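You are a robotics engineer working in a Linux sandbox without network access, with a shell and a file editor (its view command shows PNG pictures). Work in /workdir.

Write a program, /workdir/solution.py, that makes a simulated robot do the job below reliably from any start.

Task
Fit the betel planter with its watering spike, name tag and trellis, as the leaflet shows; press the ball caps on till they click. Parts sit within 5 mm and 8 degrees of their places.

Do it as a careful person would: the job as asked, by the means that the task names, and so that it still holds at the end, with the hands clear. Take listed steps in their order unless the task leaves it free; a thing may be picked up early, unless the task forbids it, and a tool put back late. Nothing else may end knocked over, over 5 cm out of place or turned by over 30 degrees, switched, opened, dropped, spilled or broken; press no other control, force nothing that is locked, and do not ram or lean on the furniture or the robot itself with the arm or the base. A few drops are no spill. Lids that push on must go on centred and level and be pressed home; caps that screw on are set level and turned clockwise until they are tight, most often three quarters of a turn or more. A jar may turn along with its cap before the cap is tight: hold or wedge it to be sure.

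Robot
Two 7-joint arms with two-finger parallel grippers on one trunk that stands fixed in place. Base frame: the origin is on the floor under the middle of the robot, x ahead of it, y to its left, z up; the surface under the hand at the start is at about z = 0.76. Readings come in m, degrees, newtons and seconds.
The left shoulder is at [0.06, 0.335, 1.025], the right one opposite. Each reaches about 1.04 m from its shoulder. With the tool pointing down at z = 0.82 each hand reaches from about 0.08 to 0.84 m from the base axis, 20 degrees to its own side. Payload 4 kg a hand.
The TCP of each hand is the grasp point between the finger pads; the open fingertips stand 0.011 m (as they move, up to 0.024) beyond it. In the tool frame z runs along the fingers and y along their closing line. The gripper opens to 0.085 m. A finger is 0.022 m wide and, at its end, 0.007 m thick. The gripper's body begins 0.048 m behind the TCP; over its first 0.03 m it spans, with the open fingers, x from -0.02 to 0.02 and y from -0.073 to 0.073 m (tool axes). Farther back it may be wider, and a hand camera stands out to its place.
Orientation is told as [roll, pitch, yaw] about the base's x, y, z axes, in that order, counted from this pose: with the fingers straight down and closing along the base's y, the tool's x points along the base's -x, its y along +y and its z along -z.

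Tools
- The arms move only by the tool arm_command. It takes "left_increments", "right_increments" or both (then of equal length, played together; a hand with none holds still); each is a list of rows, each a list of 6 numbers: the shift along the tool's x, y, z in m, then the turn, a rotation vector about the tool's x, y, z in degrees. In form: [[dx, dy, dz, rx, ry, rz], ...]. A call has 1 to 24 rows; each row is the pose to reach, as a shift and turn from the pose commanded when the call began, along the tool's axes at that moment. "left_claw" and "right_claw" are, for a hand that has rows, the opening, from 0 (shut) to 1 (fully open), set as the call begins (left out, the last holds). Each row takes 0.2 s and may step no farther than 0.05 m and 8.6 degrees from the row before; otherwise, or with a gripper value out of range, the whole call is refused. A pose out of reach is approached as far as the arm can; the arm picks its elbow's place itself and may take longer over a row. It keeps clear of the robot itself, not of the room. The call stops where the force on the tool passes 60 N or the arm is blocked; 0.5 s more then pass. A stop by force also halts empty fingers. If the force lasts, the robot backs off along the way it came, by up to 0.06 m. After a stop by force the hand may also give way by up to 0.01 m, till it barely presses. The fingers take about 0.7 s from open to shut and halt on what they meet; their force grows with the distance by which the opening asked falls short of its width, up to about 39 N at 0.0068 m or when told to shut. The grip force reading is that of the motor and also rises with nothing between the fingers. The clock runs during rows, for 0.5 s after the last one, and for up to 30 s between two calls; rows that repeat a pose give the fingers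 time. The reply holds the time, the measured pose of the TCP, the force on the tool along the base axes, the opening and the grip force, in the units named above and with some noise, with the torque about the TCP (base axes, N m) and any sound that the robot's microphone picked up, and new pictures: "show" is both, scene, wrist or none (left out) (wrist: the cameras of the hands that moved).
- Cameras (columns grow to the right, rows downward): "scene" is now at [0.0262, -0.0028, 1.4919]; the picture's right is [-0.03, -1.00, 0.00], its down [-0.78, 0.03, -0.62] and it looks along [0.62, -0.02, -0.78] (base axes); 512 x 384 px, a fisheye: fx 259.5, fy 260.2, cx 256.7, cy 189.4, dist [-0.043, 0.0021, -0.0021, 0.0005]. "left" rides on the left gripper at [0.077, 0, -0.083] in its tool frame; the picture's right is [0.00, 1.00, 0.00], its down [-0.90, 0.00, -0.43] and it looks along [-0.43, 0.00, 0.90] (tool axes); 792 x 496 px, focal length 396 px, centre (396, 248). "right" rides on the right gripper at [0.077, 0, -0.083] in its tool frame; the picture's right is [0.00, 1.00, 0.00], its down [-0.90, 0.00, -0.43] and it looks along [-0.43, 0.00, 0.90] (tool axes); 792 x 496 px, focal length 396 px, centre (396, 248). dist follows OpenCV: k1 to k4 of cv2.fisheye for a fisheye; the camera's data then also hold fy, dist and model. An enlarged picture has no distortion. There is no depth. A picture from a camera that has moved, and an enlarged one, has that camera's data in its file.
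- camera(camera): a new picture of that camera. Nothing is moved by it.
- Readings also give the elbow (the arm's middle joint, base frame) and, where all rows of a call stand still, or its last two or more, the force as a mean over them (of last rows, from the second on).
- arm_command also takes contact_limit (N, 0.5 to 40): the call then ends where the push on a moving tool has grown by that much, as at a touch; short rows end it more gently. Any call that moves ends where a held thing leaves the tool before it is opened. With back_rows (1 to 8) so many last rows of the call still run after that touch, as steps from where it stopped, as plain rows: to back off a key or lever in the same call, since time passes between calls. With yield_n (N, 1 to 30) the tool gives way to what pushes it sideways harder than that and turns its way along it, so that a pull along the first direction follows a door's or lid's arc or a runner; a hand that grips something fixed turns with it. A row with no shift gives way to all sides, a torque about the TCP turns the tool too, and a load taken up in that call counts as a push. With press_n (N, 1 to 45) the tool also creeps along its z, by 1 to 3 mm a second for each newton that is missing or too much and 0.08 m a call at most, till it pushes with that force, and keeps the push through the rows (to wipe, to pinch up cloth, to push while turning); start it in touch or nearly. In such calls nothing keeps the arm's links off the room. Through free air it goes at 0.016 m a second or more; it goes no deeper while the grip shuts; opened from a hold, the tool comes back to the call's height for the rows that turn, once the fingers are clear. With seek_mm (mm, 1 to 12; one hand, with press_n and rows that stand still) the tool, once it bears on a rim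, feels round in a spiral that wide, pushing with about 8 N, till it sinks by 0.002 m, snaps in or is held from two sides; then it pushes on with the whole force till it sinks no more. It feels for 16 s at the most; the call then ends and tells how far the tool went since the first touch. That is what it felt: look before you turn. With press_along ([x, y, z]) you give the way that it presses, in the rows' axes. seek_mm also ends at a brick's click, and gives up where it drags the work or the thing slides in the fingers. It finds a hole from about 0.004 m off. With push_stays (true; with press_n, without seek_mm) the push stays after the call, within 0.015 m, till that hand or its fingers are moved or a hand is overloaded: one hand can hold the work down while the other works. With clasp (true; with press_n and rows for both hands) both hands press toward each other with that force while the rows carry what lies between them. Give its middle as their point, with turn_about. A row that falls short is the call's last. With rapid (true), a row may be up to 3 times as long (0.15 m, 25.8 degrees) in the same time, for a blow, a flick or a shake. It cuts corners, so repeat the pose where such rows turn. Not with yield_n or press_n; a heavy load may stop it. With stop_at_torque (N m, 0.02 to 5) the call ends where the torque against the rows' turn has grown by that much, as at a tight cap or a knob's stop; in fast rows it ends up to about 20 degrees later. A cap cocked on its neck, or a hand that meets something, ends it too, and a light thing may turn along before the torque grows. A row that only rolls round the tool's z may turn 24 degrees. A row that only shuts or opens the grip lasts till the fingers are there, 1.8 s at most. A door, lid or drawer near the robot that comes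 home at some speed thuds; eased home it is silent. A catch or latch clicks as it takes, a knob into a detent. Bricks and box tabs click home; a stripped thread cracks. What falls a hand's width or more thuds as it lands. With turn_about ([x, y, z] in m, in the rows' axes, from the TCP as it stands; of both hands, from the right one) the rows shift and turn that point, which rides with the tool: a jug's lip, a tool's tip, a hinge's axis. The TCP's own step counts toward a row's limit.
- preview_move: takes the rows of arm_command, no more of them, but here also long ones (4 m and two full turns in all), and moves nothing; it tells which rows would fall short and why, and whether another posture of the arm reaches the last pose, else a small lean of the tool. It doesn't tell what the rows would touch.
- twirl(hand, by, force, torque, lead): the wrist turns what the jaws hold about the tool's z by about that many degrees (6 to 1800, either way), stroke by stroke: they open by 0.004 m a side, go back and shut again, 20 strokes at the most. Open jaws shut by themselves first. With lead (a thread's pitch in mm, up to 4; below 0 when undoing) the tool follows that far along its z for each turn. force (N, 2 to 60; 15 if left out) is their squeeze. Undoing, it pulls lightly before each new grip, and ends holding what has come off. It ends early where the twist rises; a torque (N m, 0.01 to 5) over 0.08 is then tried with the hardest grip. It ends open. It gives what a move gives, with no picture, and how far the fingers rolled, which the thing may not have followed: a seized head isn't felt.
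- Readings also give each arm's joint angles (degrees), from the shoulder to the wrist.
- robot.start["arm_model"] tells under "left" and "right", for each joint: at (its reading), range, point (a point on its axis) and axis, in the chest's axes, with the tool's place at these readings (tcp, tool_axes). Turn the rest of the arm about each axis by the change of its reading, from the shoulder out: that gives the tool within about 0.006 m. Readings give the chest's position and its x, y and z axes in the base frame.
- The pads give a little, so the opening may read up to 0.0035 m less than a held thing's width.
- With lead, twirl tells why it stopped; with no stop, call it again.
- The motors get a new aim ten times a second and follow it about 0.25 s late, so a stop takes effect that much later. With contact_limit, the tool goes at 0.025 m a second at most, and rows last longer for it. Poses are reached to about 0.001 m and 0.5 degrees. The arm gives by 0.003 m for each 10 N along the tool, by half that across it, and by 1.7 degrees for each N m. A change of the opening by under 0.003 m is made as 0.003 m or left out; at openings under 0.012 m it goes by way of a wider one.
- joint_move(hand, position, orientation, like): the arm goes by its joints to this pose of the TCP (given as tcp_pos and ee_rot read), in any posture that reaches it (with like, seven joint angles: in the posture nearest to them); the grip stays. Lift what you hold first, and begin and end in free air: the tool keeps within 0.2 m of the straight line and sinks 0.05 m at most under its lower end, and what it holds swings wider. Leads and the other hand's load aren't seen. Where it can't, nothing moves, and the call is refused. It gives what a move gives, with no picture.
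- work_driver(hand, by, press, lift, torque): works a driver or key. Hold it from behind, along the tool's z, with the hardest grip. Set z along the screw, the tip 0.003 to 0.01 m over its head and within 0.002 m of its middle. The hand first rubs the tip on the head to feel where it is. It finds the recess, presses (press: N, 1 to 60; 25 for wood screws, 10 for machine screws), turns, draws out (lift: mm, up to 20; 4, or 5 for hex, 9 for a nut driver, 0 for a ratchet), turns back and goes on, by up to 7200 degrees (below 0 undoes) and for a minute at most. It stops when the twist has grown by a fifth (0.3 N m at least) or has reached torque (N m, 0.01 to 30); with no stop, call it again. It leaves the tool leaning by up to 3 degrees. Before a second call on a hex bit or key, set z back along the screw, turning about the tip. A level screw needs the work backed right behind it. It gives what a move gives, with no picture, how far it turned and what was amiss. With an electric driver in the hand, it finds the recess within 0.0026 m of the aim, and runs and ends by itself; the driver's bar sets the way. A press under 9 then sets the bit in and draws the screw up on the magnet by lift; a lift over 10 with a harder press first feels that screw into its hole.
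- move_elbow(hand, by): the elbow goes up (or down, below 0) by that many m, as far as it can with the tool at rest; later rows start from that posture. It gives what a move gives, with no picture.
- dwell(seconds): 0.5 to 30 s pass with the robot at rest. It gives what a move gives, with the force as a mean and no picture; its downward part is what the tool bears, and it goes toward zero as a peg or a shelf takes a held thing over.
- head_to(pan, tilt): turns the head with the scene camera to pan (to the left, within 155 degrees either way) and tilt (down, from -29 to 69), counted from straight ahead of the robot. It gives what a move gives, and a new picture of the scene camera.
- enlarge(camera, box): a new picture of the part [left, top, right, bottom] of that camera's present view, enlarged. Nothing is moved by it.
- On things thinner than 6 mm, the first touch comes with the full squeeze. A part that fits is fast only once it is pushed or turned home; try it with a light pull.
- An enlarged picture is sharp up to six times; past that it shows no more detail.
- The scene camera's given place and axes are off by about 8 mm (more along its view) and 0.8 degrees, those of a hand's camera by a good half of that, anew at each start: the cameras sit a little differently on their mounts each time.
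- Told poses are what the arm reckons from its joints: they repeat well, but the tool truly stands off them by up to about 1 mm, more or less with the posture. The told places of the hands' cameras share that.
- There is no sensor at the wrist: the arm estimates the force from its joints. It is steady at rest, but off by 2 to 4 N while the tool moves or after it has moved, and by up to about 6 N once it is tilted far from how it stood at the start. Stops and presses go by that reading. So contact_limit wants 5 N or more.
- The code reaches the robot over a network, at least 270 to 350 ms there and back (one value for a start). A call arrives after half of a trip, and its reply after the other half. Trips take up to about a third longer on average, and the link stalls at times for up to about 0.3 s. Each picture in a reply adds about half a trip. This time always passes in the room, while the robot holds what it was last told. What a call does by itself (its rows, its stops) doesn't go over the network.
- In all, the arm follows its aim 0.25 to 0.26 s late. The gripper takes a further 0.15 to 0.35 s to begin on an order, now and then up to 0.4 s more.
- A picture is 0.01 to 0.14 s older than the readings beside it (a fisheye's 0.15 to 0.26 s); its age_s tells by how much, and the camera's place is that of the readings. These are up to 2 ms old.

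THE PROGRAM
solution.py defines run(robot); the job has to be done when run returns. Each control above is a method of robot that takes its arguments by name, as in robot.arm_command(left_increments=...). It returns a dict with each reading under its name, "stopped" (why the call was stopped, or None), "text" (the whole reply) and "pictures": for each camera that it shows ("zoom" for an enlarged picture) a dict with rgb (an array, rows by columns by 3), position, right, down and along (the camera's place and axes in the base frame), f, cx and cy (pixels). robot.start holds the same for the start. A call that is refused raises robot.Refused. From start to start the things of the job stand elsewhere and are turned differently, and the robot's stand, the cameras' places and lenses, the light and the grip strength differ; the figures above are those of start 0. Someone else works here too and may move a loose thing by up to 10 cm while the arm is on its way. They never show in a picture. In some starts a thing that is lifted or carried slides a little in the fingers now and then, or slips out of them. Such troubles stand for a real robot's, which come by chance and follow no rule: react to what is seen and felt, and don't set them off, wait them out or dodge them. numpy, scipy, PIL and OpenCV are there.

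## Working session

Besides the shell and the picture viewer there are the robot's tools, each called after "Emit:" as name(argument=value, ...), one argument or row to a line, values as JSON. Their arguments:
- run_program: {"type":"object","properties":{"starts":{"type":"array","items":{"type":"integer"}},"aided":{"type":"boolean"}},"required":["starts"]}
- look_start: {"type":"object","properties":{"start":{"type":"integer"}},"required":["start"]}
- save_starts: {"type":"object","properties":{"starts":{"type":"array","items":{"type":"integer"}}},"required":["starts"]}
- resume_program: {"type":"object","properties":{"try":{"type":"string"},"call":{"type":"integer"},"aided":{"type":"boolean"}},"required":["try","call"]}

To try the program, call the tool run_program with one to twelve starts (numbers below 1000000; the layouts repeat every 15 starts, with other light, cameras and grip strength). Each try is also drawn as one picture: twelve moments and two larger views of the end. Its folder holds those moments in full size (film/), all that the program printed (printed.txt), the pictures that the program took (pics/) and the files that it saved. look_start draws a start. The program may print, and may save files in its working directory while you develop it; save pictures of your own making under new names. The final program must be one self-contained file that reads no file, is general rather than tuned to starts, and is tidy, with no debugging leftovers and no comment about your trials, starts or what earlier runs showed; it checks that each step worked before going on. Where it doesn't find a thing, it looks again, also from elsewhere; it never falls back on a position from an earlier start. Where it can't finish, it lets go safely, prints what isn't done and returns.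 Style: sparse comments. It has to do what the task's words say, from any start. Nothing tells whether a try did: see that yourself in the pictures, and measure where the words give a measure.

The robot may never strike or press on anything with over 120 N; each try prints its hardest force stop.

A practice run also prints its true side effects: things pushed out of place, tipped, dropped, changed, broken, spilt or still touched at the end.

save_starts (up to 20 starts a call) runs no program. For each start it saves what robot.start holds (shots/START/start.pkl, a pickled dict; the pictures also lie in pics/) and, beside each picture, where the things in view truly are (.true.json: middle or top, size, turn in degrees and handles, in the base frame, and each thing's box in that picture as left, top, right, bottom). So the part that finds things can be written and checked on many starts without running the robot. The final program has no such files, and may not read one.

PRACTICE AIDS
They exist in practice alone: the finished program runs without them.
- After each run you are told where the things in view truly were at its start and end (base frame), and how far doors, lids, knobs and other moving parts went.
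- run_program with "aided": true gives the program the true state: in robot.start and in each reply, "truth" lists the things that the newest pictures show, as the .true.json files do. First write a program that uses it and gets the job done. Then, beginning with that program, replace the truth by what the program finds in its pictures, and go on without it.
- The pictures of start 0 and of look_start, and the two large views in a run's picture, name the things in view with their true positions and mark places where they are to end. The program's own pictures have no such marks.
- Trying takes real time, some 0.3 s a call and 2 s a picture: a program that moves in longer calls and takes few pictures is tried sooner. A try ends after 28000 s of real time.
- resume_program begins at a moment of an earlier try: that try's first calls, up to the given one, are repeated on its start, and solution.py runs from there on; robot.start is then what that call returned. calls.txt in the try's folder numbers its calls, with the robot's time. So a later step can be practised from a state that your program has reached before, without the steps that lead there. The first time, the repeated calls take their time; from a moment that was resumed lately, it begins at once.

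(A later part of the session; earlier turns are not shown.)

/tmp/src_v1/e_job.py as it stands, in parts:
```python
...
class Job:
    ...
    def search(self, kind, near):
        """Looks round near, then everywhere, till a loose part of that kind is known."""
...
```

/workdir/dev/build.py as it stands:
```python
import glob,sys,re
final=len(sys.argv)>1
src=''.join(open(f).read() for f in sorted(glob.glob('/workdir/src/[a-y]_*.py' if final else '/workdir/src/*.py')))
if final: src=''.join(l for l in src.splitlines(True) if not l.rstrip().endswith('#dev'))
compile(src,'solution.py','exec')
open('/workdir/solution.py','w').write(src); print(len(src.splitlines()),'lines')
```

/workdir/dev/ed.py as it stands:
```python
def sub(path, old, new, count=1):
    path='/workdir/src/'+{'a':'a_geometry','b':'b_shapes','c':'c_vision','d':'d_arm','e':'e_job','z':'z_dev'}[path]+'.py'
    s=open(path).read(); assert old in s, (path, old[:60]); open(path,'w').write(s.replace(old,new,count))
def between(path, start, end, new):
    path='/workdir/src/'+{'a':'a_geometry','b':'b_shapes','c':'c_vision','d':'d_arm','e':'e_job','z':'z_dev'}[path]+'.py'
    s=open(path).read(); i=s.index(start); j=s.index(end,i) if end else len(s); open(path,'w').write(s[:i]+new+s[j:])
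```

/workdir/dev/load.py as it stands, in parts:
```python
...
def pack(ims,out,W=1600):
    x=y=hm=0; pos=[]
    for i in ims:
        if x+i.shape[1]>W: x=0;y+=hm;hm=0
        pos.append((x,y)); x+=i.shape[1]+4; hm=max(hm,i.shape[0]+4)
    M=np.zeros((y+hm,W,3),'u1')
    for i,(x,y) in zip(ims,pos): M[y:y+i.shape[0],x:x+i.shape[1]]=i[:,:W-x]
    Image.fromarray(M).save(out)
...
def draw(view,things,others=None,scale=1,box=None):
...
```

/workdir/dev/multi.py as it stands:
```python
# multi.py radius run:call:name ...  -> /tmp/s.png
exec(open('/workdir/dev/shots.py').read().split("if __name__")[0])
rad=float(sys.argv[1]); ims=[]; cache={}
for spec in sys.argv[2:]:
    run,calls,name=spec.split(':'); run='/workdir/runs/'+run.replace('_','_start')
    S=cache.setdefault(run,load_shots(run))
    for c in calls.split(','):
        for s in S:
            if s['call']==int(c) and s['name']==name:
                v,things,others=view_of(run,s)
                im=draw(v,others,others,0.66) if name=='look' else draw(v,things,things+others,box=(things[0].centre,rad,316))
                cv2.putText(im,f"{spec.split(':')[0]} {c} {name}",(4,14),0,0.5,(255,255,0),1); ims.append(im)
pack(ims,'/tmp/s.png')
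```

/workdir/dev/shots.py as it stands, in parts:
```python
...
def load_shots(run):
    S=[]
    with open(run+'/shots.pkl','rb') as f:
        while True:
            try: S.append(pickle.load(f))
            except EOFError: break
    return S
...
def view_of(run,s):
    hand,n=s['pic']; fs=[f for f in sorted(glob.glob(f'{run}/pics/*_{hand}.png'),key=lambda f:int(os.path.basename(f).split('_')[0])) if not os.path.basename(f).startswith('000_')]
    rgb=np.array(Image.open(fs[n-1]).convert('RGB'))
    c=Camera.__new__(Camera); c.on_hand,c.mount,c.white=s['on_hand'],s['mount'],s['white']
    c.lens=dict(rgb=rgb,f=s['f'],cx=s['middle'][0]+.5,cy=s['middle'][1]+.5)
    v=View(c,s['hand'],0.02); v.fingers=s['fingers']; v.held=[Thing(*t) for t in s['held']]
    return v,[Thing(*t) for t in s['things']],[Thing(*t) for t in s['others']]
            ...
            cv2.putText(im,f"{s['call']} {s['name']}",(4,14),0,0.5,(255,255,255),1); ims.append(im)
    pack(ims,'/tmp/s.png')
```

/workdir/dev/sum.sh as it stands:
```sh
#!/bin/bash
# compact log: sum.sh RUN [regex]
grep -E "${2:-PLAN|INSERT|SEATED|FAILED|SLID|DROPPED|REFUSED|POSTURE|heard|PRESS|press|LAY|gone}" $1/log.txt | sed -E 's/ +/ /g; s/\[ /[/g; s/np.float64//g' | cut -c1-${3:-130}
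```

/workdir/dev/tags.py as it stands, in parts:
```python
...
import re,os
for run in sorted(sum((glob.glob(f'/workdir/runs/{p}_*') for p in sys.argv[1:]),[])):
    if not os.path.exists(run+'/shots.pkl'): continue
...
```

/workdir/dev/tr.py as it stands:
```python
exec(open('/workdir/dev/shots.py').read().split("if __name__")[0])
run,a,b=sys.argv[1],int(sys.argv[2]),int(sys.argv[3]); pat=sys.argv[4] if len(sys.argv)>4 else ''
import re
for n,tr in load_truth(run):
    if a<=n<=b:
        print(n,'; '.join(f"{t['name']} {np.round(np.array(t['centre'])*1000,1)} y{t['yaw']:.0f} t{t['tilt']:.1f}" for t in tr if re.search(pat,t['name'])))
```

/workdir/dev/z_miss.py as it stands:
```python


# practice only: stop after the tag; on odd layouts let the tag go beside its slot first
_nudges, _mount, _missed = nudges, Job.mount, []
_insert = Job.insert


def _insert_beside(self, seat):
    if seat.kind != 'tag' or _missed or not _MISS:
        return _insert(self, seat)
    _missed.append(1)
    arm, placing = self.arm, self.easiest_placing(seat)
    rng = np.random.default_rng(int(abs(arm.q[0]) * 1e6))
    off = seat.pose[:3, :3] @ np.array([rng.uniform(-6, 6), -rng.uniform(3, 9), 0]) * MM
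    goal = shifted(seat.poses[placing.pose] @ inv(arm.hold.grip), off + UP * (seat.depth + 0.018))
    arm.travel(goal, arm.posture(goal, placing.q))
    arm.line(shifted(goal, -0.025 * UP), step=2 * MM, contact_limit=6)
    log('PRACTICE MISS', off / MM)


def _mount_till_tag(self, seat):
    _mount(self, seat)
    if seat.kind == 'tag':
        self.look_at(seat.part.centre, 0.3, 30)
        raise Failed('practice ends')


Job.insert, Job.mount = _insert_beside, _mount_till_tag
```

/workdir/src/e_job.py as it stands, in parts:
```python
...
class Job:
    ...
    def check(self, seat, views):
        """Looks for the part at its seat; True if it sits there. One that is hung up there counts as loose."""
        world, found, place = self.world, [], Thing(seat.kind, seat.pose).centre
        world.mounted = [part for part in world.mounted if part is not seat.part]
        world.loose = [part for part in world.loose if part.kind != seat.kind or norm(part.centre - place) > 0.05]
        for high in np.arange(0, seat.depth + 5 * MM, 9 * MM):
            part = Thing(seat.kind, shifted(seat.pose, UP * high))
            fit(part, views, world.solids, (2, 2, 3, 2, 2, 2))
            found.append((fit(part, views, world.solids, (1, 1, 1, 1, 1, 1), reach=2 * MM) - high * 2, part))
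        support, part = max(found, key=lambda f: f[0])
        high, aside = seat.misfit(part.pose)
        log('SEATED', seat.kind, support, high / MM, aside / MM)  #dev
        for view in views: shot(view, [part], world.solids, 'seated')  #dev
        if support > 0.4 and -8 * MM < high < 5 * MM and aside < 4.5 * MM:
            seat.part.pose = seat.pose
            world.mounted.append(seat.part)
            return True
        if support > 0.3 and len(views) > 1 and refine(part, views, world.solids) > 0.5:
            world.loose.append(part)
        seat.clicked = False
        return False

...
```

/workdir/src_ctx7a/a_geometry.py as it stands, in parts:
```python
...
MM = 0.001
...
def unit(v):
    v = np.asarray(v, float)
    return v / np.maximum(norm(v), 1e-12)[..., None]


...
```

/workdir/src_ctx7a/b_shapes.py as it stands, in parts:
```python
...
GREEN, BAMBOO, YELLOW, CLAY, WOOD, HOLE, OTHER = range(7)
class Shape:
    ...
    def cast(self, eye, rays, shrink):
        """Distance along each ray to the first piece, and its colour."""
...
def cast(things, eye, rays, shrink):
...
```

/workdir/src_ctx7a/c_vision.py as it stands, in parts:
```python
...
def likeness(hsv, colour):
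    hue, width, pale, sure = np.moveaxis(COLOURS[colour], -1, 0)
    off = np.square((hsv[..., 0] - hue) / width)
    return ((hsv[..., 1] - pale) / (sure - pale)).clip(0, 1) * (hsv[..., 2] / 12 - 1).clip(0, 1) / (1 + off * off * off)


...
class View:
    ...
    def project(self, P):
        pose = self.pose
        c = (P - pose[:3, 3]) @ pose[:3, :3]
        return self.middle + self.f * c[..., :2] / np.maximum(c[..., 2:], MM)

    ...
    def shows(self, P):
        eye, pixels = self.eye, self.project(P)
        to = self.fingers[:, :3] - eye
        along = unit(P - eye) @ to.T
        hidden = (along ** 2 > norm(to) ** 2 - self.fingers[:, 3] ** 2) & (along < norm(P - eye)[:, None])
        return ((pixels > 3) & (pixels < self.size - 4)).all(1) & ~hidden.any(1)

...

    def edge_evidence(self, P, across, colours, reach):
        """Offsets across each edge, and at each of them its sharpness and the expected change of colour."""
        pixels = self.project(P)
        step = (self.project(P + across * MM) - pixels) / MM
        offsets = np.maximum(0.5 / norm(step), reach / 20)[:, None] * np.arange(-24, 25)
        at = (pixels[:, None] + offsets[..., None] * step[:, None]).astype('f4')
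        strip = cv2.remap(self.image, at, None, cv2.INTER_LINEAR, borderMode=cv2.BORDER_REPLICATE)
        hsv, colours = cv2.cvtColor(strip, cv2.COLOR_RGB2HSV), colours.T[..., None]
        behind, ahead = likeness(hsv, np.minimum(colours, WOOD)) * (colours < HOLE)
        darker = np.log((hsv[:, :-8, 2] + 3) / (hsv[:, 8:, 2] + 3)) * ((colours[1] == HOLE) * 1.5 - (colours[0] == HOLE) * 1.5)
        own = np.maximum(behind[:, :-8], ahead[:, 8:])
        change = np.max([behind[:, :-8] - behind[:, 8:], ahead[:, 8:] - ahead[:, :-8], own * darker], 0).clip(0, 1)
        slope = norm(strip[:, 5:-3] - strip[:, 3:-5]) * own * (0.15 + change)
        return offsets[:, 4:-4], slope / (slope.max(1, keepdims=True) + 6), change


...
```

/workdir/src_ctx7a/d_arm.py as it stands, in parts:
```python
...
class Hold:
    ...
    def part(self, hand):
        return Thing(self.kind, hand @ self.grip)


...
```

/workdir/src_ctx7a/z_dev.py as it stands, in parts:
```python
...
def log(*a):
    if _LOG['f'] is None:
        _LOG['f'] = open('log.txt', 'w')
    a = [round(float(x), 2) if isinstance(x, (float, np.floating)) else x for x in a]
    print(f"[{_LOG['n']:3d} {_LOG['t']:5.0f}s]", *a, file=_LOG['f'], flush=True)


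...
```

```bash
cd /workdir; ls src; for s in 100 102 108 110 99 116; do echo "== $s"; dev/sum.sh runs/029_start$s "INSERT tag|SEATED tag|FAILED|REFUSED|thud" 110; python dev/tr.py runs/029_start$s 60 200 tag | tail -1; done; cat > dev/tagcheck.py <<'E'
# last 'seated' views of the tag (without overlay) for each run
exec(open('/workdir/dev/shots.py').read().split("if __name__")[0])
ims=[]
for run in sorted(sum((glob.glob(f'/workdir/runs/{p}*') for p in sys.argv[1:]),[])):
    S=[s for s in load_shots(run) if s['name']=='seated' and s['things'][0][0]=='tag']
    S=[s for s in S if s['call']==S[-1]['call']][-2:]
    for s in S:
        v,things,others=view_of(run,s); im=draw(v,things,others,box=(things[0].centre+[0,0,.015],.05,262))
        cv2.putText(im,f"{run[-12:].replace('start','')} {s['call']}",(4,14),0,0.5,(255,255,0),1); ims.append(im)
pack(ims,'/tmp/s.png')
E
python dev/tagcheck.py 029
```

```text
a_geometry.py
b_shapes.py
c_vision.py
d_arm.py
e_job.py
z_dev.py
== 100
[79 206s] INSERT tag [0 0] high 25.43 [-0.58 -0.31] [-2.3, -0.7, 0.6]
[87 216s] SEATED tag 0.88 0.75 0.65
103 name tag [701.   0. 839.] y-141 t0.0
== 102
[83 217s] INSERT tag [0 0] high 29.17 [-0.17 -0.47] [2.1, 1.8, 0.4]
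[86 222s] INSERT tag [0 -1] high 25.97 [0.33 -0.67] [-0.2, 1.4, 0.7]
[93 230s] SEATED tag 0.86 0.17 0.6
110 name tag [702.  58. 839.] y-161 t0.0
== 108
[99 228s] INSERT tag [0 0] high -0.87 [-0.17 0.46] [0.4, 3.2, -0.3]
[106 236s] SEATED tag 0.87 -0.03 0.14
123 name tag [787. -10. 839.] y-17 t0.0
== 110
[80 210s] INSERT tag [0 0] high 25.34 [0. -0.24] [-0.9, 0.5, 1.5]
[88 220s] SEATED tag 0.84 0.76 0.21
105 name tag [754.  98. 839.] y-146 t0.0
== 99
[76 187s] INSERT tag [0 0] high 26.1 [0.44 -0.23] [0.4, 0.9, -1.0]
[83 194s] SEATED tag 0.81 -0.24 0.29
101 name tag [739.  19. 839.] y-1 t0.0
== 116
[86 212s] INSERT tag [0 0] high -0.36 [0.82 -0.31] [-0.6, 0.4, 2.6]
[94 222s] SEATED tag 0.86 0.67 1.47
111 name tag [679. 190. 839.] y-52 t0.0
```

View /tmp/s.png

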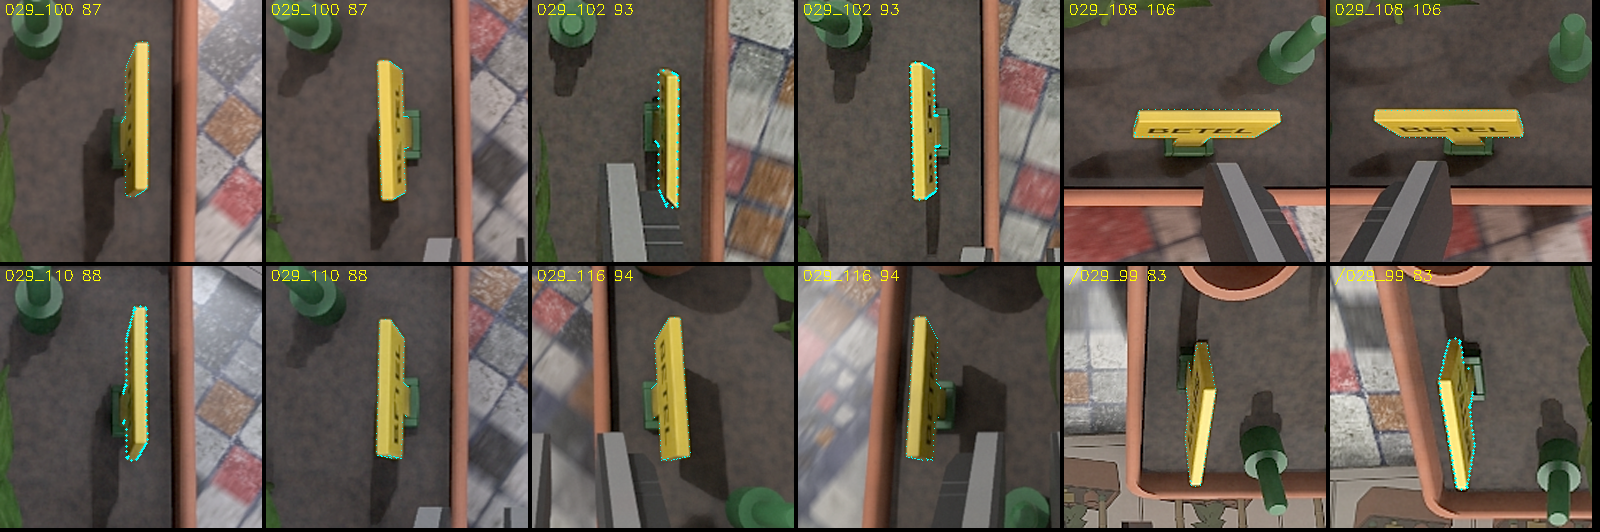

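```bash
cd /workdir && (cat dev/z_miss.py; echo "_MISS = True") > src/zz_miss.py && python dev/build.py && rm src/zz_miss.py
```

```text
1735 lines
```

Emit:
run_program(
  starts=[100,102,105,116],
  aided=true,
)

```text
start 100: the program ran to its end; ended at 395 s after 169 calls; force stops 0; side effects: none; picture: runs/030_start100/film.png
truly, at the start (base frame, m): betel planter middle [0.653, 0.004, 0.854], turned 39.0 degrees; long cane middle [0.618, 0.43, 0.839], turned -89.0 degrees; rung middle [0.521, -0.349, 0.782], turned -93.0 degrees; short cane middle [0.528, 0.429, 0.812], turned -89.0 degrees; long cane middle [0.619, 0.345, 0.839], turned -89.0 degrees; rung middle [0.581, -0.351, 0.782], turned -93.0 degrees; short cane middle [0.529, 0.344, 0.812], turned -89.0 degrees; watering spike middle [0.689, -0.415, 0.802], turned -93.0 degrees; name tag middle [0.653, -0.415, 0.807], turned -93.0 degrees; ball cap middle [0.484, 0.446, 0.78], turned -97.0 degrees; ball cap middle [0.567, 0.215, 0.78], turned 108.0 degrees; rung board middle [0.591, -0.352, 0.782], turned -93.0 degrees; cane board middle [0.559, 0.344, 0.775], turned -89.0 degrees
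truly, at the end (base frame, m): betel planter middle [0.653, 0.004, 0.854], turned 39.0 degrees; long cane middle [0.618, 0.43, 0.839], turned -89.0 degrees; rung middle [0.521, -0.349, 0.782], turned -93.0 degrees; short cane middle [0.528, 0.429, 0.812], turned -89.0 degrees; long cane middle [0.619, 0.345, 0.839], turned -89.0 degrees; rung middle [0.581, -0.351, 0.782], turned -93.0 degrees; short cane middle [0.529, 0.344, 0.812], turned -89.0 degrees; watering spike middle [0.644, -0.043, 0.839], turned -110.0 degrees; ball cap middle [0.484, 0.446, 0.78], turned -97.0 degrees; ball cap middle [0.567, 0.215, 0.78], turned 108.0 degrees
Not finished: practice ends. Not fitted: long cane, long cane, rung, short cane, short cane, rung, cap, cap.

start 102: the program ran to its end; ended at 372 s after 158 calls; force stops 0; side effects: none; picture: runs/030_start102/film.png
truly, at the start (base frame, m): betel planter middle [0.659, 0.08, 0.854], turned 18.0 degrees; long cane middle [0.628, 0.455, 0.839], turned -94.0 degrees; rung middle [0.485, -0.215, 0.782], turned -91.0 degrees; short cane middle [0.538, 0.461, 0.812], turned -94.0 degrees; long cane middle [0.622, 0.37, 0.839], turned -94.0 degrees; rung middle [0.545, -0.216, 0.782], turned -91.0 degrees; short cane middle [0.533, 0.376, 0.812], turned -94.0 degrees; watering spike middle [0.697, -0.295, 0.774], turned -69.0 degrees; name tag middle [0.619, -0.277, 0.807], turned -91.0 degrees; ball cap middle [0.577, 0.35, 0.78], turned -13.0 degrees; ball cap middle [0.658, 0.3, 0.78], turned -9.0 degrees; cane board middle [0.562, 0.374, 0.775], turned -94.0 degrees; rung board middle [0.555, -0.216, 0.782], turned -91.0 degrees
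truly, at the end (base frame, m): betel planter middle [0.659, 0.08, 0.854], turned 18.0 degrees; long cane middle [0.628, 0.455, 0.839], turned -94.0 degrees; rung middle [0.485, -0.215, 0.782], turned -91.0 degrees; short cane middle [0.538, 0.461, 0.812], turned -94.0 degrees; long cane middle [0.622, 0.37, 0.839], turned -94.0 degrees; rung middle [0.545, -0.216, 0.782], turned -91.0 degrees; short cane middle [0.533, 0.376, 0.812], turned -94.0 degrees; watering spike middle [0.633, 0.04, 0.839], turned 18.0 degrees; name tag middle [0.701, 0.058, 0.839], turned -162.0 degrees; ball cap middle [0.658, 0.3, 0.78], turned -9.0 degrees
Not finished: practice ends. Not fitted: long cane, long cane, rung, short cane, short cane, rung, cap, cap.

start 105: the program ran to its end; ended at 342 s after 155 calls; force stops 0; side effects: none; picture: runs/030_start105/film.png
truly, at the start (base frame, m): betel planter middle [0.612, -0.053, 0.854], turned -61.0 degrees; long cane middle [0.615, 0.346, 0.839], turned -91.0 degrees; rung middle [0.525, -0.373, 0.782], turned -86.0 degrees; short cane middle [0.525, 0.348, 0.812], turned -91.0 degrees; long cane middle [0.613, 0.261, 0.839], turned -91.0 degrees; rung middle [0.585, -0.369, 0.782], turned -86.0 degrees; short cane middle [0.523, 0.263, 0.812], turned -91.0 degrees; watering spike middle [0.45, -0.431, 0.794], turned 64.0 degrees; name tag middle [0.664, -0.423, 0.807], turned -86.0 degrees; ball cap middle [0.567, 0.162, 0.78], turned 145.0 degrees; ball cap middle [0.479, 0.41, 0.78], turned -30.0 degrees; rung board middle [0.595, -0.368, 0.782], turned -86.0 degrees; cane board middle [0.553, 0.263, 0.775], turned -91.0 degrees
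truly, at the end (base frame, m): betel planter middle [0.612, -0.053, 0.854], turned -61.0 degrees; long cane middle [0.615, 0.346, 0.839], turned -91.0 degrees; rung middle [0.525, -0.373, 0.782], turned -86.0 degrees; short cane middle [0.525, 0.348, 0.812], turned -91.0 degrees; long cane middle [0.613, 0.261, 0.839], turned -91.0 degrees; rung middle [0.585, -0.369, 0.782], turned -86.0 degrees; short cane middle [0.523, 0.263, 0.812], turned -91.0 degrees; watering spike middle [0.568, -0.036, 0.839], turned 58.0 degrees; name tag middle [0.599, -0.099, 0.839], turned -61.0 degrees; ball cap middle [0.567, 0.162, 0.78], turned 145.0 degrees; ball cap middle [0.479, 0.41, 0.78], turned -30.0 degrees
Not finished: practice ends. Not fitted: long cane, long cane, rung, short cane, short cane, rung, cap, cap.

start 116: the program ran to its end; ended at 267 s after 118 calls; force stops 0; side effects: none; picture: runs/030_start116/film.png
truly, at the start (base frame, m): betel planter middle [0.672, 0.143, 0.854], turned 127.0 degrees; long cane middle [0.631, 0.533, 0.839], turned -89.0 degrees; rung middle [0.516, -0.147, 0.782], turned -89.0 degrees; short cane middle [0.541, 0.532, 0.812], turned -89.0 degrees; long cane middle [0.632, 0.448, 0.839], turned -89.0 degrees; rung middle [0.576, -0.146, 0.782], turned -89.0 degrees; short cane middle [0.542, 0.447, 0.812], turned -89.0 degrees; watering spike middle [0.682, -0.031, 0.802], turned 58.0 degrees; name tag middle [0.652, -0.204, 0.807], turned -89.0 degrees; ball cap middle [0.491, 0.38, 0.78], turned 168.0 degrees; ball cap middle [0.6, 0.392, 0.78], turned -103.0 degrees; cane board middle [0.572, 0.447, 0.775], turned -89.0 degrees
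truly, at the end (base frame, m): betel planter middle [0.672, 0.143, 0.854], turned 127.0 degrees; long cane middle [0.631, 0.533, 0.839], turned -89.0 degrees; rung middle [0.516, -0.147, 0.782], turned -89.0 degrees; short cane middle [0.541, 0.532, 0.812], turned -89.0 degrees; long cane middle [0.632, 0.448, 0.839], turned -89.0 degrees; rung middle [0.576, -0.146, 0.782], turned -89.0 degrees; short cane middle [0.542, 0.447, 0.812], turned -89.0 degrees; watering spike middle [0.718, 0.133, 0.839], turned 114.0 degrees; name tag middle [0.694, 0.179, 0.854], turned -20.0 degrees; ball cap middle [0.491, 0.38, 0.78], turned 168.0 degrees; ball cap middle [0.6, 0.392, 0.78], turned -103.0 degrees
Not finished: practice ends. Not fitted: long cane, long cane, rung, short cane, short cane, rung, cap, cap.
```

```bash
cd /workdir && for s in 100 102 105 116; do echo "== $s"; dev/sum.sh runs/030_start$s "PRACTICE|PLAN tag|INSERT tag|SEATED tag|FAILED|REFUSED|thud|find tag|LAY" 110; python dev/tr.py runs/030_start$s 60 300 tag | awk '{k=$4$5$6$7$8} k!=p{l=$0} {p=k} END{print l}'; done; python dev/tagcheck.py 030
```

```text
== 100
[37 88s] find tag 0.84 [653.3 -414.3 806.3] t0
[48 132s] FAILED the right arm was stopped: stopped in row 5 (right hand): the held thing left the tool; the c
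[81 198s] PLAN tag 4.66 right tilt 20.0 at [16. 0. 93.] tool [-0.02 -0.34 -0.94]
[96 240s] PRACTICE MISS [4.32 -7.73 0. ]
[104 249s] SEATED tag 0.82 35.25 9.38
[104 249s] FAILED the tag does not sit in its place
[117 281s] SEATED tag 0.79 36.0 8.37
[128 304s] PLAN tag 3.99 right tilt 20.0 at [16. 0. 93.] tool [0.27 0.22 -0.94]
[145 344s] INSERT tag [0 0] high 25.54 [0.44 0.46] [-1.8, -0.3, -0.2]
[153 354s] SEATED tag 0.88 1.07 0.52
146 name tag [701.   0. 839.] y40 t0.0
== 102
[38 90s] find tag 0.83 [619.5 -277. 807.8] t0
[63 162s] PLAN tag 5.08 right tilt 20.0 at [16. 0. 93.] tool [0.01 0.34 -0.94]
[79 206s] PRACTICE MISS [6.22 -1.72 0. ]
[86 214s] SEATED tag 0.88 41.21 6.7
[86 214s] FAILED the tag does not sit in its place
[99 244s] SEATED tag 0.75 41.24 5.91
[110 266s] PLAN tag 4.23 left tilt 20.0 at [16. 0. 93.] tool [0.32 0.11 -0.94]
[132 319s] INSERT tag [0 0] high 25.9 [-0.15 0.29] [-2.0, 1.4, -1.3]
[139 327s] SEATED tag 0.83 0.92 0.54
134 name tag [701.  58. 839.] y-162 t0.0
== 105
[37 86s] find tag 0.85 [664.9 -422.4 807. ] t0
[61 146s] PLAN tag 1.78 right tilt 10.0 at [-20. 0. 86.] tool [-0.01 0.17 -0.98]
[76 178s] PRACTICE MISS [-3.06 -1.58 0. ]
[83 187s] SEATED tag 0.81 40.57 4.47
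[83 187s] FAILED the tag does not sit in its place
[99 224s] SEATED tag 0.79 41.74 3.78
[109 249s] PLAN tag 1.66 right tilt 20.0 at [-14. 0. 83.] tool [-0.17 0.3 -0.94]
[128 287s] INSERT tag [0 0] high -1.08 [0.09 0.01] [-1.8, -0.8, 2.3]
[135 294s] SEATED tag 0.85 -0.34 0.94
128 name tag [599. -99. 839.] y-61 t0.0
== 116
[35 80s] find tag 0.86 [652.1 -204.6 807.3] t0
[64 153s] PLAN tag 3.57 left tilt 40.0 at [-8. 0. 77.] tool [0.01 -0.64 -0.77]
[80 190s] PRACTICE MISS [2.72 3.64 0. ]
[87 198s] SEATED tag 0.61 -11.48 5.92
[87 198s] FAILED the tag does not sit in its place
[99 223s] SEATED tag 0.49 -5.09 2.72
82 name tag [694. 179. 854.] y-20 t76.0
```

View /tmp/s.png

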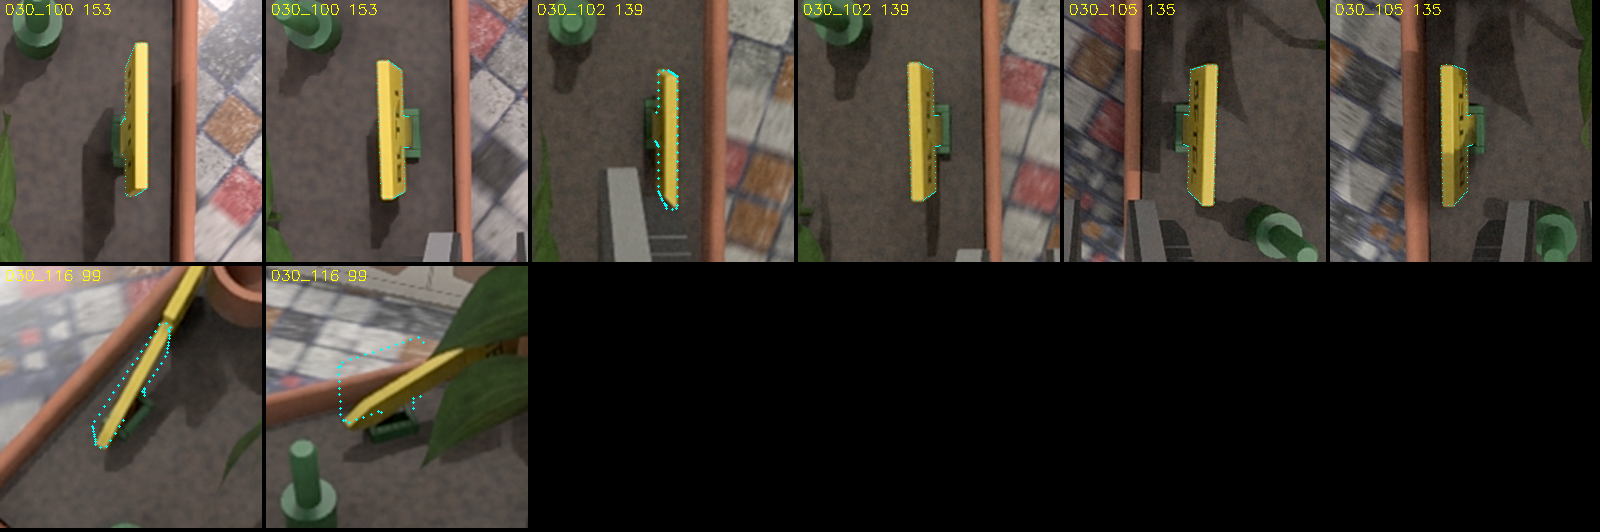

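```bash
cd /workdir && cat runs/02[2-9]_*/log.txt runs/030*/log.txt | grep SEATED | python -c "
import sys,re,collections,numpy as np
D=collections.defaultdict(list)
for l in sys.stdin:
    m=re.search(r'SEATED (.*?) ([-\d.]+) ([-\d.]+) ([-\d.]+)',l); k=m[1]; s,h,a=map(float,m.groups()[1:])
    if s>.4 and -8<h<5 and a<4.5: D[k].append((s,h,a))
for k,v in D.items():
    v=np.array(v); print(k,len(v),'lowest',[tuple(map(float,x)) for x in v[np.argsort(v[:,0])[:6]]],'median',np.median(v[:,0]),'high',v[:,1].min(),v[:,1].max())
"; cat runs/02[2-9]_*/log.txt | grep "gone?" | awk '{print $(NF-1),$NF}' | sort | awk '{a[$1]=a[$1]" "$2} END{for(k in a) print k,a[k]}' | cut -c1-250
```

```text
spike 64 lowest [(0.83, -0.56, 0.74), (0.85, 0.59, 0.28), (0.87, 1.05, 1.14), (0.87, -0.12, 0.42), (0.88, 0.64, 1.25), (0.88, 0.25, 0.26)] median 0.91 high -0.56 1.55
tag 63 lowest [(0.49, -5.09, 2.72), (0.59, 0.59, 3.04), (0.6, -6.03, 3.75), (0.63, 0.8, 2.95), (0.63, -3.59, 3.76), (0.63, 0.64, 2.61)] median 0.83 high -6.03 3.27
long cane 101 lowest [(0.68, -0.66, 0.83), (0.7, -0.03, 0.83), (0.71, -0.13, 0.6), (0.71, -2.85, 0.59), (0.71, -0.37, 0.68), (0.72, -0.67, 0.06)] median 0.82 high -2.85 3.72
rung 97 lowest [(0.56, 0.94, 0.47), (0.7, 0.58, 0.75), (0.77, -0.34, 0.93), (0.81, -0.1, 1.03), (0.82, 1.06, 0.75), (0.82, 0.69, 1.18)] median 0.88 high -0.82 2.56
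short cane 97 lowest [(0.65, -1.43, 1.05), (0.71, 1.86, 1.14), (0.72, -0.69, 1.14), (0.73, -0.05, 0.83), (0.73, -0.86, 0.67), (0.73, 0.59, 0.99)] median 0.79 high -1.43 1.87
cap 91 lowest [(0.59, 3.42, 1.62), (0.62, 2.45, 1.99), (0.63, 1.91, 1.06), (0.63, 2.19, 1.71), (0.65, 1.01, 1.03), (0.65, 1.64, 0.13)] median 0.77 high -0.52 4.7
tag  0.0 0.17 0.24 0.28 0.29 0.34 0.38 0.39 0.4 0.4 0.44 0.44 0.48 0.49 0.49 0.51 0.52
rung  0.01 0.02 0.04 0.06 0.18 0.47 0.47 0.53 0.54
cap  0.0 0.0 0.0 0.01 0.02 0.06 0.06 0.08 0.18 0.26 0.44 0.47 0.5 0.5 0.53 0.54 0.55
cane  0.0 0.07 0.15
spike  0.04 0.06 0.09 0.21 0.5
rack  0.02
planter  0.04 0.04 0.04 0.05 0.05 0.06 0.06 0.11 0.17 0.38 0.55
```

```bash
cd /workdir && grep SEATED runs/02[2-9]_*/log.txt runs/030*/log.txt | python -c "
import sys,re
for l in sys.stdin:
    m=re.search(r'SEATED (.*?) ([-\d.]+) ([-\d.]+) ([-\d.]+)',l); k=m[1]; s,h,a=map(float,m.groups()[1:])
    if s>.4 and -8<h<5 and a<4.5 and s-.08*a-.03*abs(h)<.46: print(l.strip()[5:],round(s-.08*a-.03*abs(h),2))
"; python dev/tr.py runs/022_start14 100 400 tag | tail -1
```

```text
022_start14/log.txt:[268   623s] SEATED tag 0.59 0.59 3.04 0.33
023_start21/log.txt:[297   568s] SEATED cap 0.62 2.45 1.99 0.39
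023_start27/log.txt:[283   568s] SEATED cap 0.8 -0.52 4.19 0.45
024_start27/log.txt:[105   256s] SEATED tag 0.63 0.8 2.95 0.37
024_start31/log.txt:[412   796s] SEATED tag 0.63 -3.59 3.76 0.22
024_start39/log.txt:[320   638s] SEATED cap 0.67 4.7 4.16 0.2
024_start41/log.txt:[309   571s] SEATED cap 0.59 3.42 1.62 0.36
028_start100/log.txt:[110   238s] SEATED tag 0.63 0.64 2.61 0.4
028_start100/log.txt:[448   896s] SEATED tag 0.6 -6.03 3.75 0.12
028_start107/log.txt:[272   501s] SEATED cap 0.63 2.19 1.71 0.43
030_start116/log.txt:[ 99   223s] SEATED tag 0.49 -5.09 2.72 0.12
400 name tag [621. 122. 839.] y-94 t0.0
```

```bash
cd /workdir && python - <<'E'
exec(open('dev/ed.py').read())
sub('c',"    def edge_evidence(self,",'''    def filling(self, thing, others):
        """For the pixels that should show the thing, how like its colour they are."""
        eye, corners = self.eye, self.project(thing.surface).clip(0, self.size - 1)
        pixels = np.mgrid[tuple(slice(int(a), int(b) + 1, 2) for a, b in zip(corners.min(0), corners.max(0)))].reshape(2, -1).T
        rays = unit(self.rays(pixels))
        depth, colour = cast([thing], eye, rays, np.full(len(rays), 0.5 * MM))
        seen = np.flatnonzero((depth < cast(others, eye, rays, np.zeros(len(rays)))[0]) & (colour < HOLE))
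        seen = seen[self.shows(eye + rays[seen] * depth[seen, None])]
        return likeness(cv2.cvtColor(self.image, cv2.COLOR_RGB2HSV)[pixels[seen, 1], pixels[seen, 0]], colour[seen])

    def edge_evidence(self,''')
E
cat > dev/fills.py <<'E'
exec(open('/workdir/dev/shots.py').read().split("if __name__")[0])
import re,os
D=collections.defaultdict(list)
for run in sorted(sum((glob.glob(f'/workdir/runs/{p}_*') for p in sys.argv[1:]),[])):
    L={int(l[1:4]):l.split('SEATED')[1].strip() for l in open(run+'/log.txt') if 'SEATED' in l}
    S=[s for s in load_shots(run) if s['name']=='seated']
    for call,g in itertools.groupby(S,key=lambda s:s['call']):
        F=[]
        for s in g:
            v,things,others=view_of(run,s); F.append(v.filling(things[0],[o for o in others if o is not things[0]]))
        f=np.concatenate(F); sup,h,a=map(float,L[call].split()[-3:])
        if sup>.4 and -8<h<5 and a<4.5: D[things[0].kind].append((round(float(f.mean()),2) if len(f) else -1,len(f),len(F),os.path.basename(run).replace('start',''),call,sup))
for k,v in D.items():
    v.sort(); print(k,len(v),'median',v[len(v)//2][0]); [print('   ',x) for x in v[:9 if k=='tag' else 3]]
E
timeout 560 python dev/fills.py 022 023 024 027 028 029 030
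```

```text
spike 60 median 0.98
    (0.92, 1965, 1, '023_22', 54, 0.91)
    (0.93, 1954, 1, '024_22', 60, 0.91)
    (0.94, 1574, 1, '028_102', 63, 0.92)
tag 61 median 0.98
    (0.54, 154, 1, '023_24', 77, 0.7)
    (0.58, 602, 3, '030_116', 99, 0.49)
    (0.75, 236, 3, '028_100', 448, 0.6)
    (0.78, 161, 1, '023_19', 78, 0.73)
    (0.81, 125, 1, '028_100', 110, 0.63)
    (0.84, 394, 3, '024_31', 412, 0.63)
    (0.86, 177, 1, '024_31', 91, 0.8)
    (0.86, 721, 3, '029_99', 83, 0.81)
    (0.88, 154, 1, '022_12', 86, 0.84)
long cane 97 median 0.91
    (0.79, 735, 1, '024_39', 139, 0.75)
    (0.82, 812, 1, '023_24', 124, 0.78)
    (0.83, 1209, 1, '024_22', 140, 0.72)
rung 96 median 0.98
    (0.75, 4974, 1, '023_24', 226, 0.56)
    (0.84, 5041, 1, '023_24', 152, 0.77)
    (0.84, 5390, 1, '023_20', 225, 0.86)
short cane 96 median 0.9
    (0.75, 400, 1, '022_12', 184, 0.73)
    (0.77, 409, 1, '023_21', 172, 0.71)
    (0.79, 354, 1, '024_27', 217, 0.76)
cap 91 median 0.9
    (0.69, 688, 1, '024_33', 295, 0.63)
    (0.73, 664, 1, '024_43', 276, 0.79)
    (0.75, 653, 1, '027_80', 474, 0.65)
```

```bash
cd /workdir && python - <<'E'
exec(open('dev/ed.py').read())
between('c',"    def filling(self,","    def edge_evidence(self,","")
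sub('e',"""        world.mounted = [part for part in world.mounted if part is not seat.part]
        world.loose = [part for part in world.loose if part.kind != seat.kind""","""        proof = 0.4 if seat.part in world.mounted else 0.7 if seat.kind == 'tag' else 0.5
        world.mounted = [part for part in world.mounted if part is not seat.part]
        world.loose = [part for part in world.loose if part.kind != seat.kind""")
sub('e',"if support > 0.4 and -8 * MM < high","if support > proof and -8 * MM < high")
E
rm dev/fills.py; sed -n '/def check/,/def clear_up/p' src/e_job.py; (cat dev/z_miss.py; echo "_MISS = True") > src/zz_miss.py && python dev/build.py && rm src/zz_miss.py
```

```text
    def check(self, seat, views):
        """Looks for the part at its seat; True if it sits there. One that is hung up there counts as loose."""
        world, found, place = self.world, [], Thing(seat.kind, seat.pose).centre
        proof = 0.4 if seat.part in world.mounted else 0.7 if seat.kind == 'tag' else 0.5
        world.mounted = [part for part in world.mounted if part is not seat.part]
        world.loose = [part for part in world.loose if part.kind != seat.kind or norm(part.centre - place) > 0.05]
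        for high in np.arange(0, seat.depth + 5 * MM, 9 * MM):
            part = Thing(seat.kind, shifted(seat.pose, UP * high))
            fit(part, views, world.solids, (2, 2, 3, 2, 2, 2))
            found.append((fit(part, views, world.solids, (1, 1, 1, 1, 1, 1), reach=2 * MM) - high * 2, part))
        support, part = max(found, key=lambda f: f[0])
        high, aside = seat.misfit(part.pose)
        log('SEATED', seat.kind, support, high / MM, aside / MM)  #dev
        for view in views: shot(view, [part], world.solids, 'seated')  #dev
        if support > proof and -8 * MM < high < 5 * MM and aside < 4.5 * MM:
            seat.part.pose = seat.pose
            world.mounted.append(seat.part)
            return True
        if support > 0.3 and len(views) > 1 and refine(part, views, world.solids) > 0.5:
            world.loose.append(part)
        seat.clicked = False
        return False

    def clear_up(self, seat):
1736 lines
```

Emit:
run_program(
  starts=[116,106,109,113],
  aided=true,
)

```text
start 116: the program ran to its end; ended at 446 s after 191 calls; force stops 0; side effects: none; picture: runs/031_start116/film.png
truly, at the start (base frame, m): betel planter middle [0.672, 0.143, 0.854], turned 127.0 degrees; long cane middle [0.631, 0.533, 0.839], turned -89.0 degrees; rung middle [0.516, -0.147, 0.782], turned -89.0 degrees; short cane middle [0.541, 0.532, 0.812], turned -89.0 degrees; long cane middle [0.632, 0.448, 0.839], turned -89.0 degrees; rung middle [0.576, -0.146, 0.782], turned -89.0 degrees; short cane middle [0.542, 0.447, 0.812], turned -89.0 degrees; watering spike middle [0.682, -0.031, 0.802], turned 58.0 degrees; name tag middle [0.652, -0.204, 0.807], turned -89.0 degrees; ball cap middle [0.491, 0.38, 0.78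], turned 168.0 degrees; ball cap middle [0.6, 0.392, 0.78], turned -103.0 degrees; cane board middle [0.572, 0.447, 0.775], turned -89.0 degrees
truly, at the end (base frame, m): betel planter middle [0.672, 0.143, 0.854], turned 128.0 degrees; long cane middle [0.631, 0.533, 0.839], turned -89.0 degrees; rung middle [0.516, -0.147, 0.782], turned -89.0 degrees; short cane middle [0.541, 0.532, 0.812], turned -89.0 degrees; long cane middle [0.632, 0.448, 0.839], turned -89.0 degrees; rung middle [0.576, -0.146, 0.782], turned -89.0 degrees; short cane middle [0.542, 0.447, 0.812], turned -89.0 degrees; watering spike middle [0.718, 0.132, 0.839], turned 113.0 degrees; name tag middle [0.677, 0.191, 0.839], turned -52.0 degrees; ball cap middle [0.491, 0.38, 0.78], turned 168.0 degrees; ball cap middle [0.6, 0.392, 0.78], turned -103.0 degrees
Not finished: practice ends. Not fitted: long cane, long cane, rung, short cane, short cane, rung, cap, cap.

start 106: the program ran to its end; ended at 387 s after 138 calls; force stops 0; side effects: none; picture: runs/031_start106/film.png
truly, at the start (base frame, m): betel planter middle [0.651, 0.049, 0.854], turned 134.0 degrees; long cane middle [0.63, 0.435, 0.839], turned -90.0 degrees; rung middle [0.487, -0.271, 0.782], turned -88.0 degrees; short cane middle [0.54, 0.435, 0.812], turned -90.0 degrees; long cane middle [0.63, 0.35, 0.839], turned -90.0 degrees; rung middle [0.547, -0.268, 0.782], turned -88.0 degrees; short cane middle [0.54, 0.35, 0.812], turned -90.0 degrees; watering spike middle [0.685, -0.31, 0.794], turned 21.0 degrees; name tag middle [0.625, -0.325, 0.807], turned -88.0 degrees; ball cap middle [0.703, 0.298, 0.775], turned -10.0 degrees; ball cap middle [0.633, 0.498, 0.78], turned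 -157.0 degrees; cane board middle [0.57, 0.35, 0.775], turned -90.0 degrees; rung board middle [0.557, -0.268, 0.782], turned -88.0 degrees
truly, at the end (base frame, m): betel planter middle [0.651, 0.049, 0.854], turned 134.0 degrees; long cane middle [0.63, 0.435, 0.839], turned -90.0 degrees; rung middle [0.488, -0.271, 0.782], turned -88.0 degrees; short cane middle [0.54, 0.435, 0.812], turned -90.0 degrees; long cane middle [0.63, 0.35, 0.839], turned -90.0 degrees; rung middle [0.547, -0.268, 0.782], turned -88.0 degrees; short cane middle [0.54, 0.35, 0.812], turned -90.0 degrees; watering spike middle [0.697, 0.045, 0.839], turned 20.0 degrees; name tag middle [0.633, 0.123, 0.857], turned -46.0 degrees; ball cap middle [0.703, 0.298, 0.775], turned -10.0 degrees; ball cap middle [0.633, 0.498, 0.78], turned -157.0 degrees
Not finished: the tag cannot be reached. Not fitted: tag, long cane, long cane, rung, short cane, short cane, rung, cap, cap.

start 109: the program ran to its end; ended at 594 s after 256 calls; force stops 0; side effects: none; picture: runs/031_start109/film.png
truly, at the start (base frame, m): betel planter middle [0.634, 0.058, 0.854], turned -150.0 degrees; long cane middle [0.716, 0.415, 0.839], turned -93.0 degrees; rung middle [0.552, -0.238, 0.782], turned -86.0 degrees; short cane middle [0.626, 0.419, 0.812], turned -93.0 degrees; long cane middle [0.712, 0.33, 0.839], turned -93.0 degrees; rung middle [0.612, -0.234, 0.782], turned -86.0 degrees; short cane middle [0.622, 0.334, 0.812], turned -93.0 degrees; watering spike middle [0.701, -0.358, 0.802], turned 140.0 degrees; name tag middle [0.69, -0.289, 0.807], turned -86.0 degrees; ball cap middle [0.574, 0.387, 0.78], turned 154.0 degrees; ball cap middle [0.579,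 0.242, 0.78], turned 86.0 degrees; rung board middle [0.622, -0.233, 0.782], turned -86.0 degrees
truly, at the end (base frame, m): betel planter middle [0.634, 0.058, 0.854], turned -150.0 degrees; long cane middle [0.716, 0.415, 0.839], turned -93.0 degrees; rung middle [0.551, -0.237, 0.782], turned -87.0 degrees; short cane middle [0.626, 0.419, 0.812], turned -93.0 degrees; long cane middle [0.712, 0.33, 0.839], turned -93.0 degrees; rung middle [0.611, -0.234, 0.782], turned -87.0 degrees; short cane middle [0.622, 0.334, 0.812], turned -93.0 degrees; watering spike middle [0.651, 0.102, 0.839], turned 171.0 degrees; name tag middle [0.588, 0.07, 0.839], turned -150.0 degrees; ball cap middle [0.574, 0.387, 0.78], turned 154.0 degrees; ball cap middle [0.579, 0.242, 0.78], turned 86.0 degrees
Not finished: practice ends. Not fitted: long cane, long cane, rung, short cane, short cane, rung, cap, cap.

start 113: the program ran to its end; ended at 409 s after 178 calls; force stops 0; side effects: trellis tag on the floor; picture: runs/031_start113/film.png
truly, at the start (base frame, m): betel planter middle [0.594, 0.001, 0.854], turned -35.0 degrees; long cane middle [0.628, 0.426, 0.839], turned -94.0 degrees; rung middle [0.488, -0.349, 0.782], turned -89.0 degrees; short cane middle [0.538, 0.432, 0.812], turned -94.0 degrees; long cane middle [0.623, 0.341, 0.839], turned -94.0 degrees; rung middle [0.548, -0.348, 0.782], turned -89.0 degrees; short cane middle [0.533, 0.347, 0.812], turned -94.0 degrees; watering spike middle [0.639, -0.236, 0.802], turned -152.0 degrees; name tag middle [0.624, -0.407, 0.807], turned -89.0 degrees; ball cap middle [0.637, 0.23, 0.78], turned 106.0 degrees; ball cap middle [0.494, 0.406, 0.78], turned -34.0 degrees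; rung board middle [0.558, -0.348, 0.782], turned -89.0 degrees; cane board middle [0.563, 0.345, 0.775], turned -94.0 degrees
truly, at the end (base frame, m): betel planter middle [0.594, 0.001, 0.854], turned -35.0 degrees; long cane middle [0.628, 0.426, 0.839], turned -94.0 degrees; rung middle [0.488, -0.349, 0.782], turned -89.0 degrees; short cane middle [0.538, 0.432, 0.812], turned -94.0 degrees; long cane middle [0.623, 0.341, 0.839], turned -94.0 degrees; rung middle [0.548, -0.348, 0.782], turned -89.0 degrees; short cane middle [0.533, 0.347, 0.812], turned -94.0 degrees; watering spike middle [0.547, -0.004, 0.839], turned -126.0 degrees; name tag middle [0.194, -0.163, 0.002], turned 97.0 degrees; ball cap middle [0.637, 0.23, 0.78], turned 106.0 degrees; ball cap middle [0.494, 0.406, 0.78], turned -34.0 degrees
Not finished: no loose tag is to be seen. Not fitted: tag, long cane, long cane, rung, short cane, short cane, rung, cap, cap.
```

```bash
cd /workdir; grep -E "find tag|PLAN tag|before taking|FAILED|gap|INSERT tag" runs/028_start111/log.txt | sed -n '1,16p' | cut -c1-130; echo; sed -n '/^\[29[0-9]/,/^\[335/p' runs/028_start109/log.txt | grep -E "find|PLAN|before|FAILED|gap|gone|LAY" | cut -c1-130; python dev/multi.py 0.05 028_111:73,80,87:take 028_109:297,312,317,322:take 2>&1 | tail -2
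```

```text
[ 36    80s] find tag 0.86 [ 723.  -182.7  807.1] t0
[ 46   123s] before taking 0.93 [ 0.71 -0.06 -0.5 ] 0.0
[ 48   125s] before taking 0.92 [ 0.76 -0.04 -0.51] 0.0
[ 50   131s] gap 35.2 36.0
[ 62   150s] PLAN tag 6.43 right tilt 30.0 at [-0. -5. 77.] tool [ 0.48  0.13 -0.87]
[ 73   182s] before taking 0.77 [-1.28  4.63  0.66] 9.09
[ 73   182s] FAILED the tag lies otherwise than was thought
[ 73   182s] PLAN tag 6.46 right tilt 30.0 at [-0. -5. 77.] tool [ 0.45  0.27 -0.85]
[ 78   200s] before taking 0.71 [-0.25  0.53  3.94] 8.58
[ 80   202s] before taking 0.7 [ 1.01 -2.96  0.07] 0.04
[ 80   202s] FAILED the tag lies otherwise than was thought
[ 80   202s] PLAN tag 6.27 right tilt 30.0 at [-0. -5. 77.] tool [ 0.48  0.14 -0.87]
[ 85   219s] before taking 0.79 [ 0.47 -1.66 -1.16] 0.0
[ 87   221s] before taking 0.7 [ 0.53 -1.78 -0.93] 0.0
[ 89   227s] gap 46.0 46.0
[ 99   244s] INSERT tag [0. 0.] high 0.56 [-0.04 -0.17]

[295   567s] before taking 0.85 [ 0.68  1.25 -0.27] 96.0
[297   569s] before taking 0.0 [ 0.63  1.28 -0.24] 96.0
[297   569s] FAILED the cap is not where it was
[307   593s] find cap 0.84 [642.7 357.7 779.1] t96
[307   593s] PLAN cap 4.48 left tilt 90.0 at [-18.  -4.  16.] tool [ 0.09 -0.05 -0.99]
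[312   611s] before taking 0.81 [-0.75 -0.04  0.55] 80.26
[312   611s] FAILED the cap lies otherwise than was thought
[312   611s] PLAN cap 4.46 left tilt 50.0 at [-21.   0.  30.] tool [ 0.38 -0.4  -0.83]
[317   630s] before taking 0.83 [ 0.14 -0.29 -0.59] 96.0
[317   630s] FAILED the cap lies otherwise than was thought
[317   630s] PLAN cap 4.59 left tilt 90.0 at [-18.  -4.  16.] tool [ 0.09 -0.06 -0.99]
[322   647s] before taking 0.72 [ 0.14  0.04 -0.14] 96.0
[324   649s] before taking 0.77 [ 0.17 -0.02 -0.22] 96.0
[326   655s] gap 30.8 31.0
[327   658s] LAY DOWN [0.64 0.27 0.8 ] [-0.99  0.   -0.1 ]
[342   690s] find cap 0.84 [640.  281.9 779.5] t96
[342   690s] PLAN cap 5.01 left tilt -70.0 at [19. -0. 22.] tool [ 0.44  0.03 -0.9 ]
[348   703s] before taking 0.79 [ 0.04 -0.17  1.45] 96.0
[350   706s] before taking 0.85 [-0.22 -0.23  1.67] 96.0
[352   711s] gap 22.8 22.6
```

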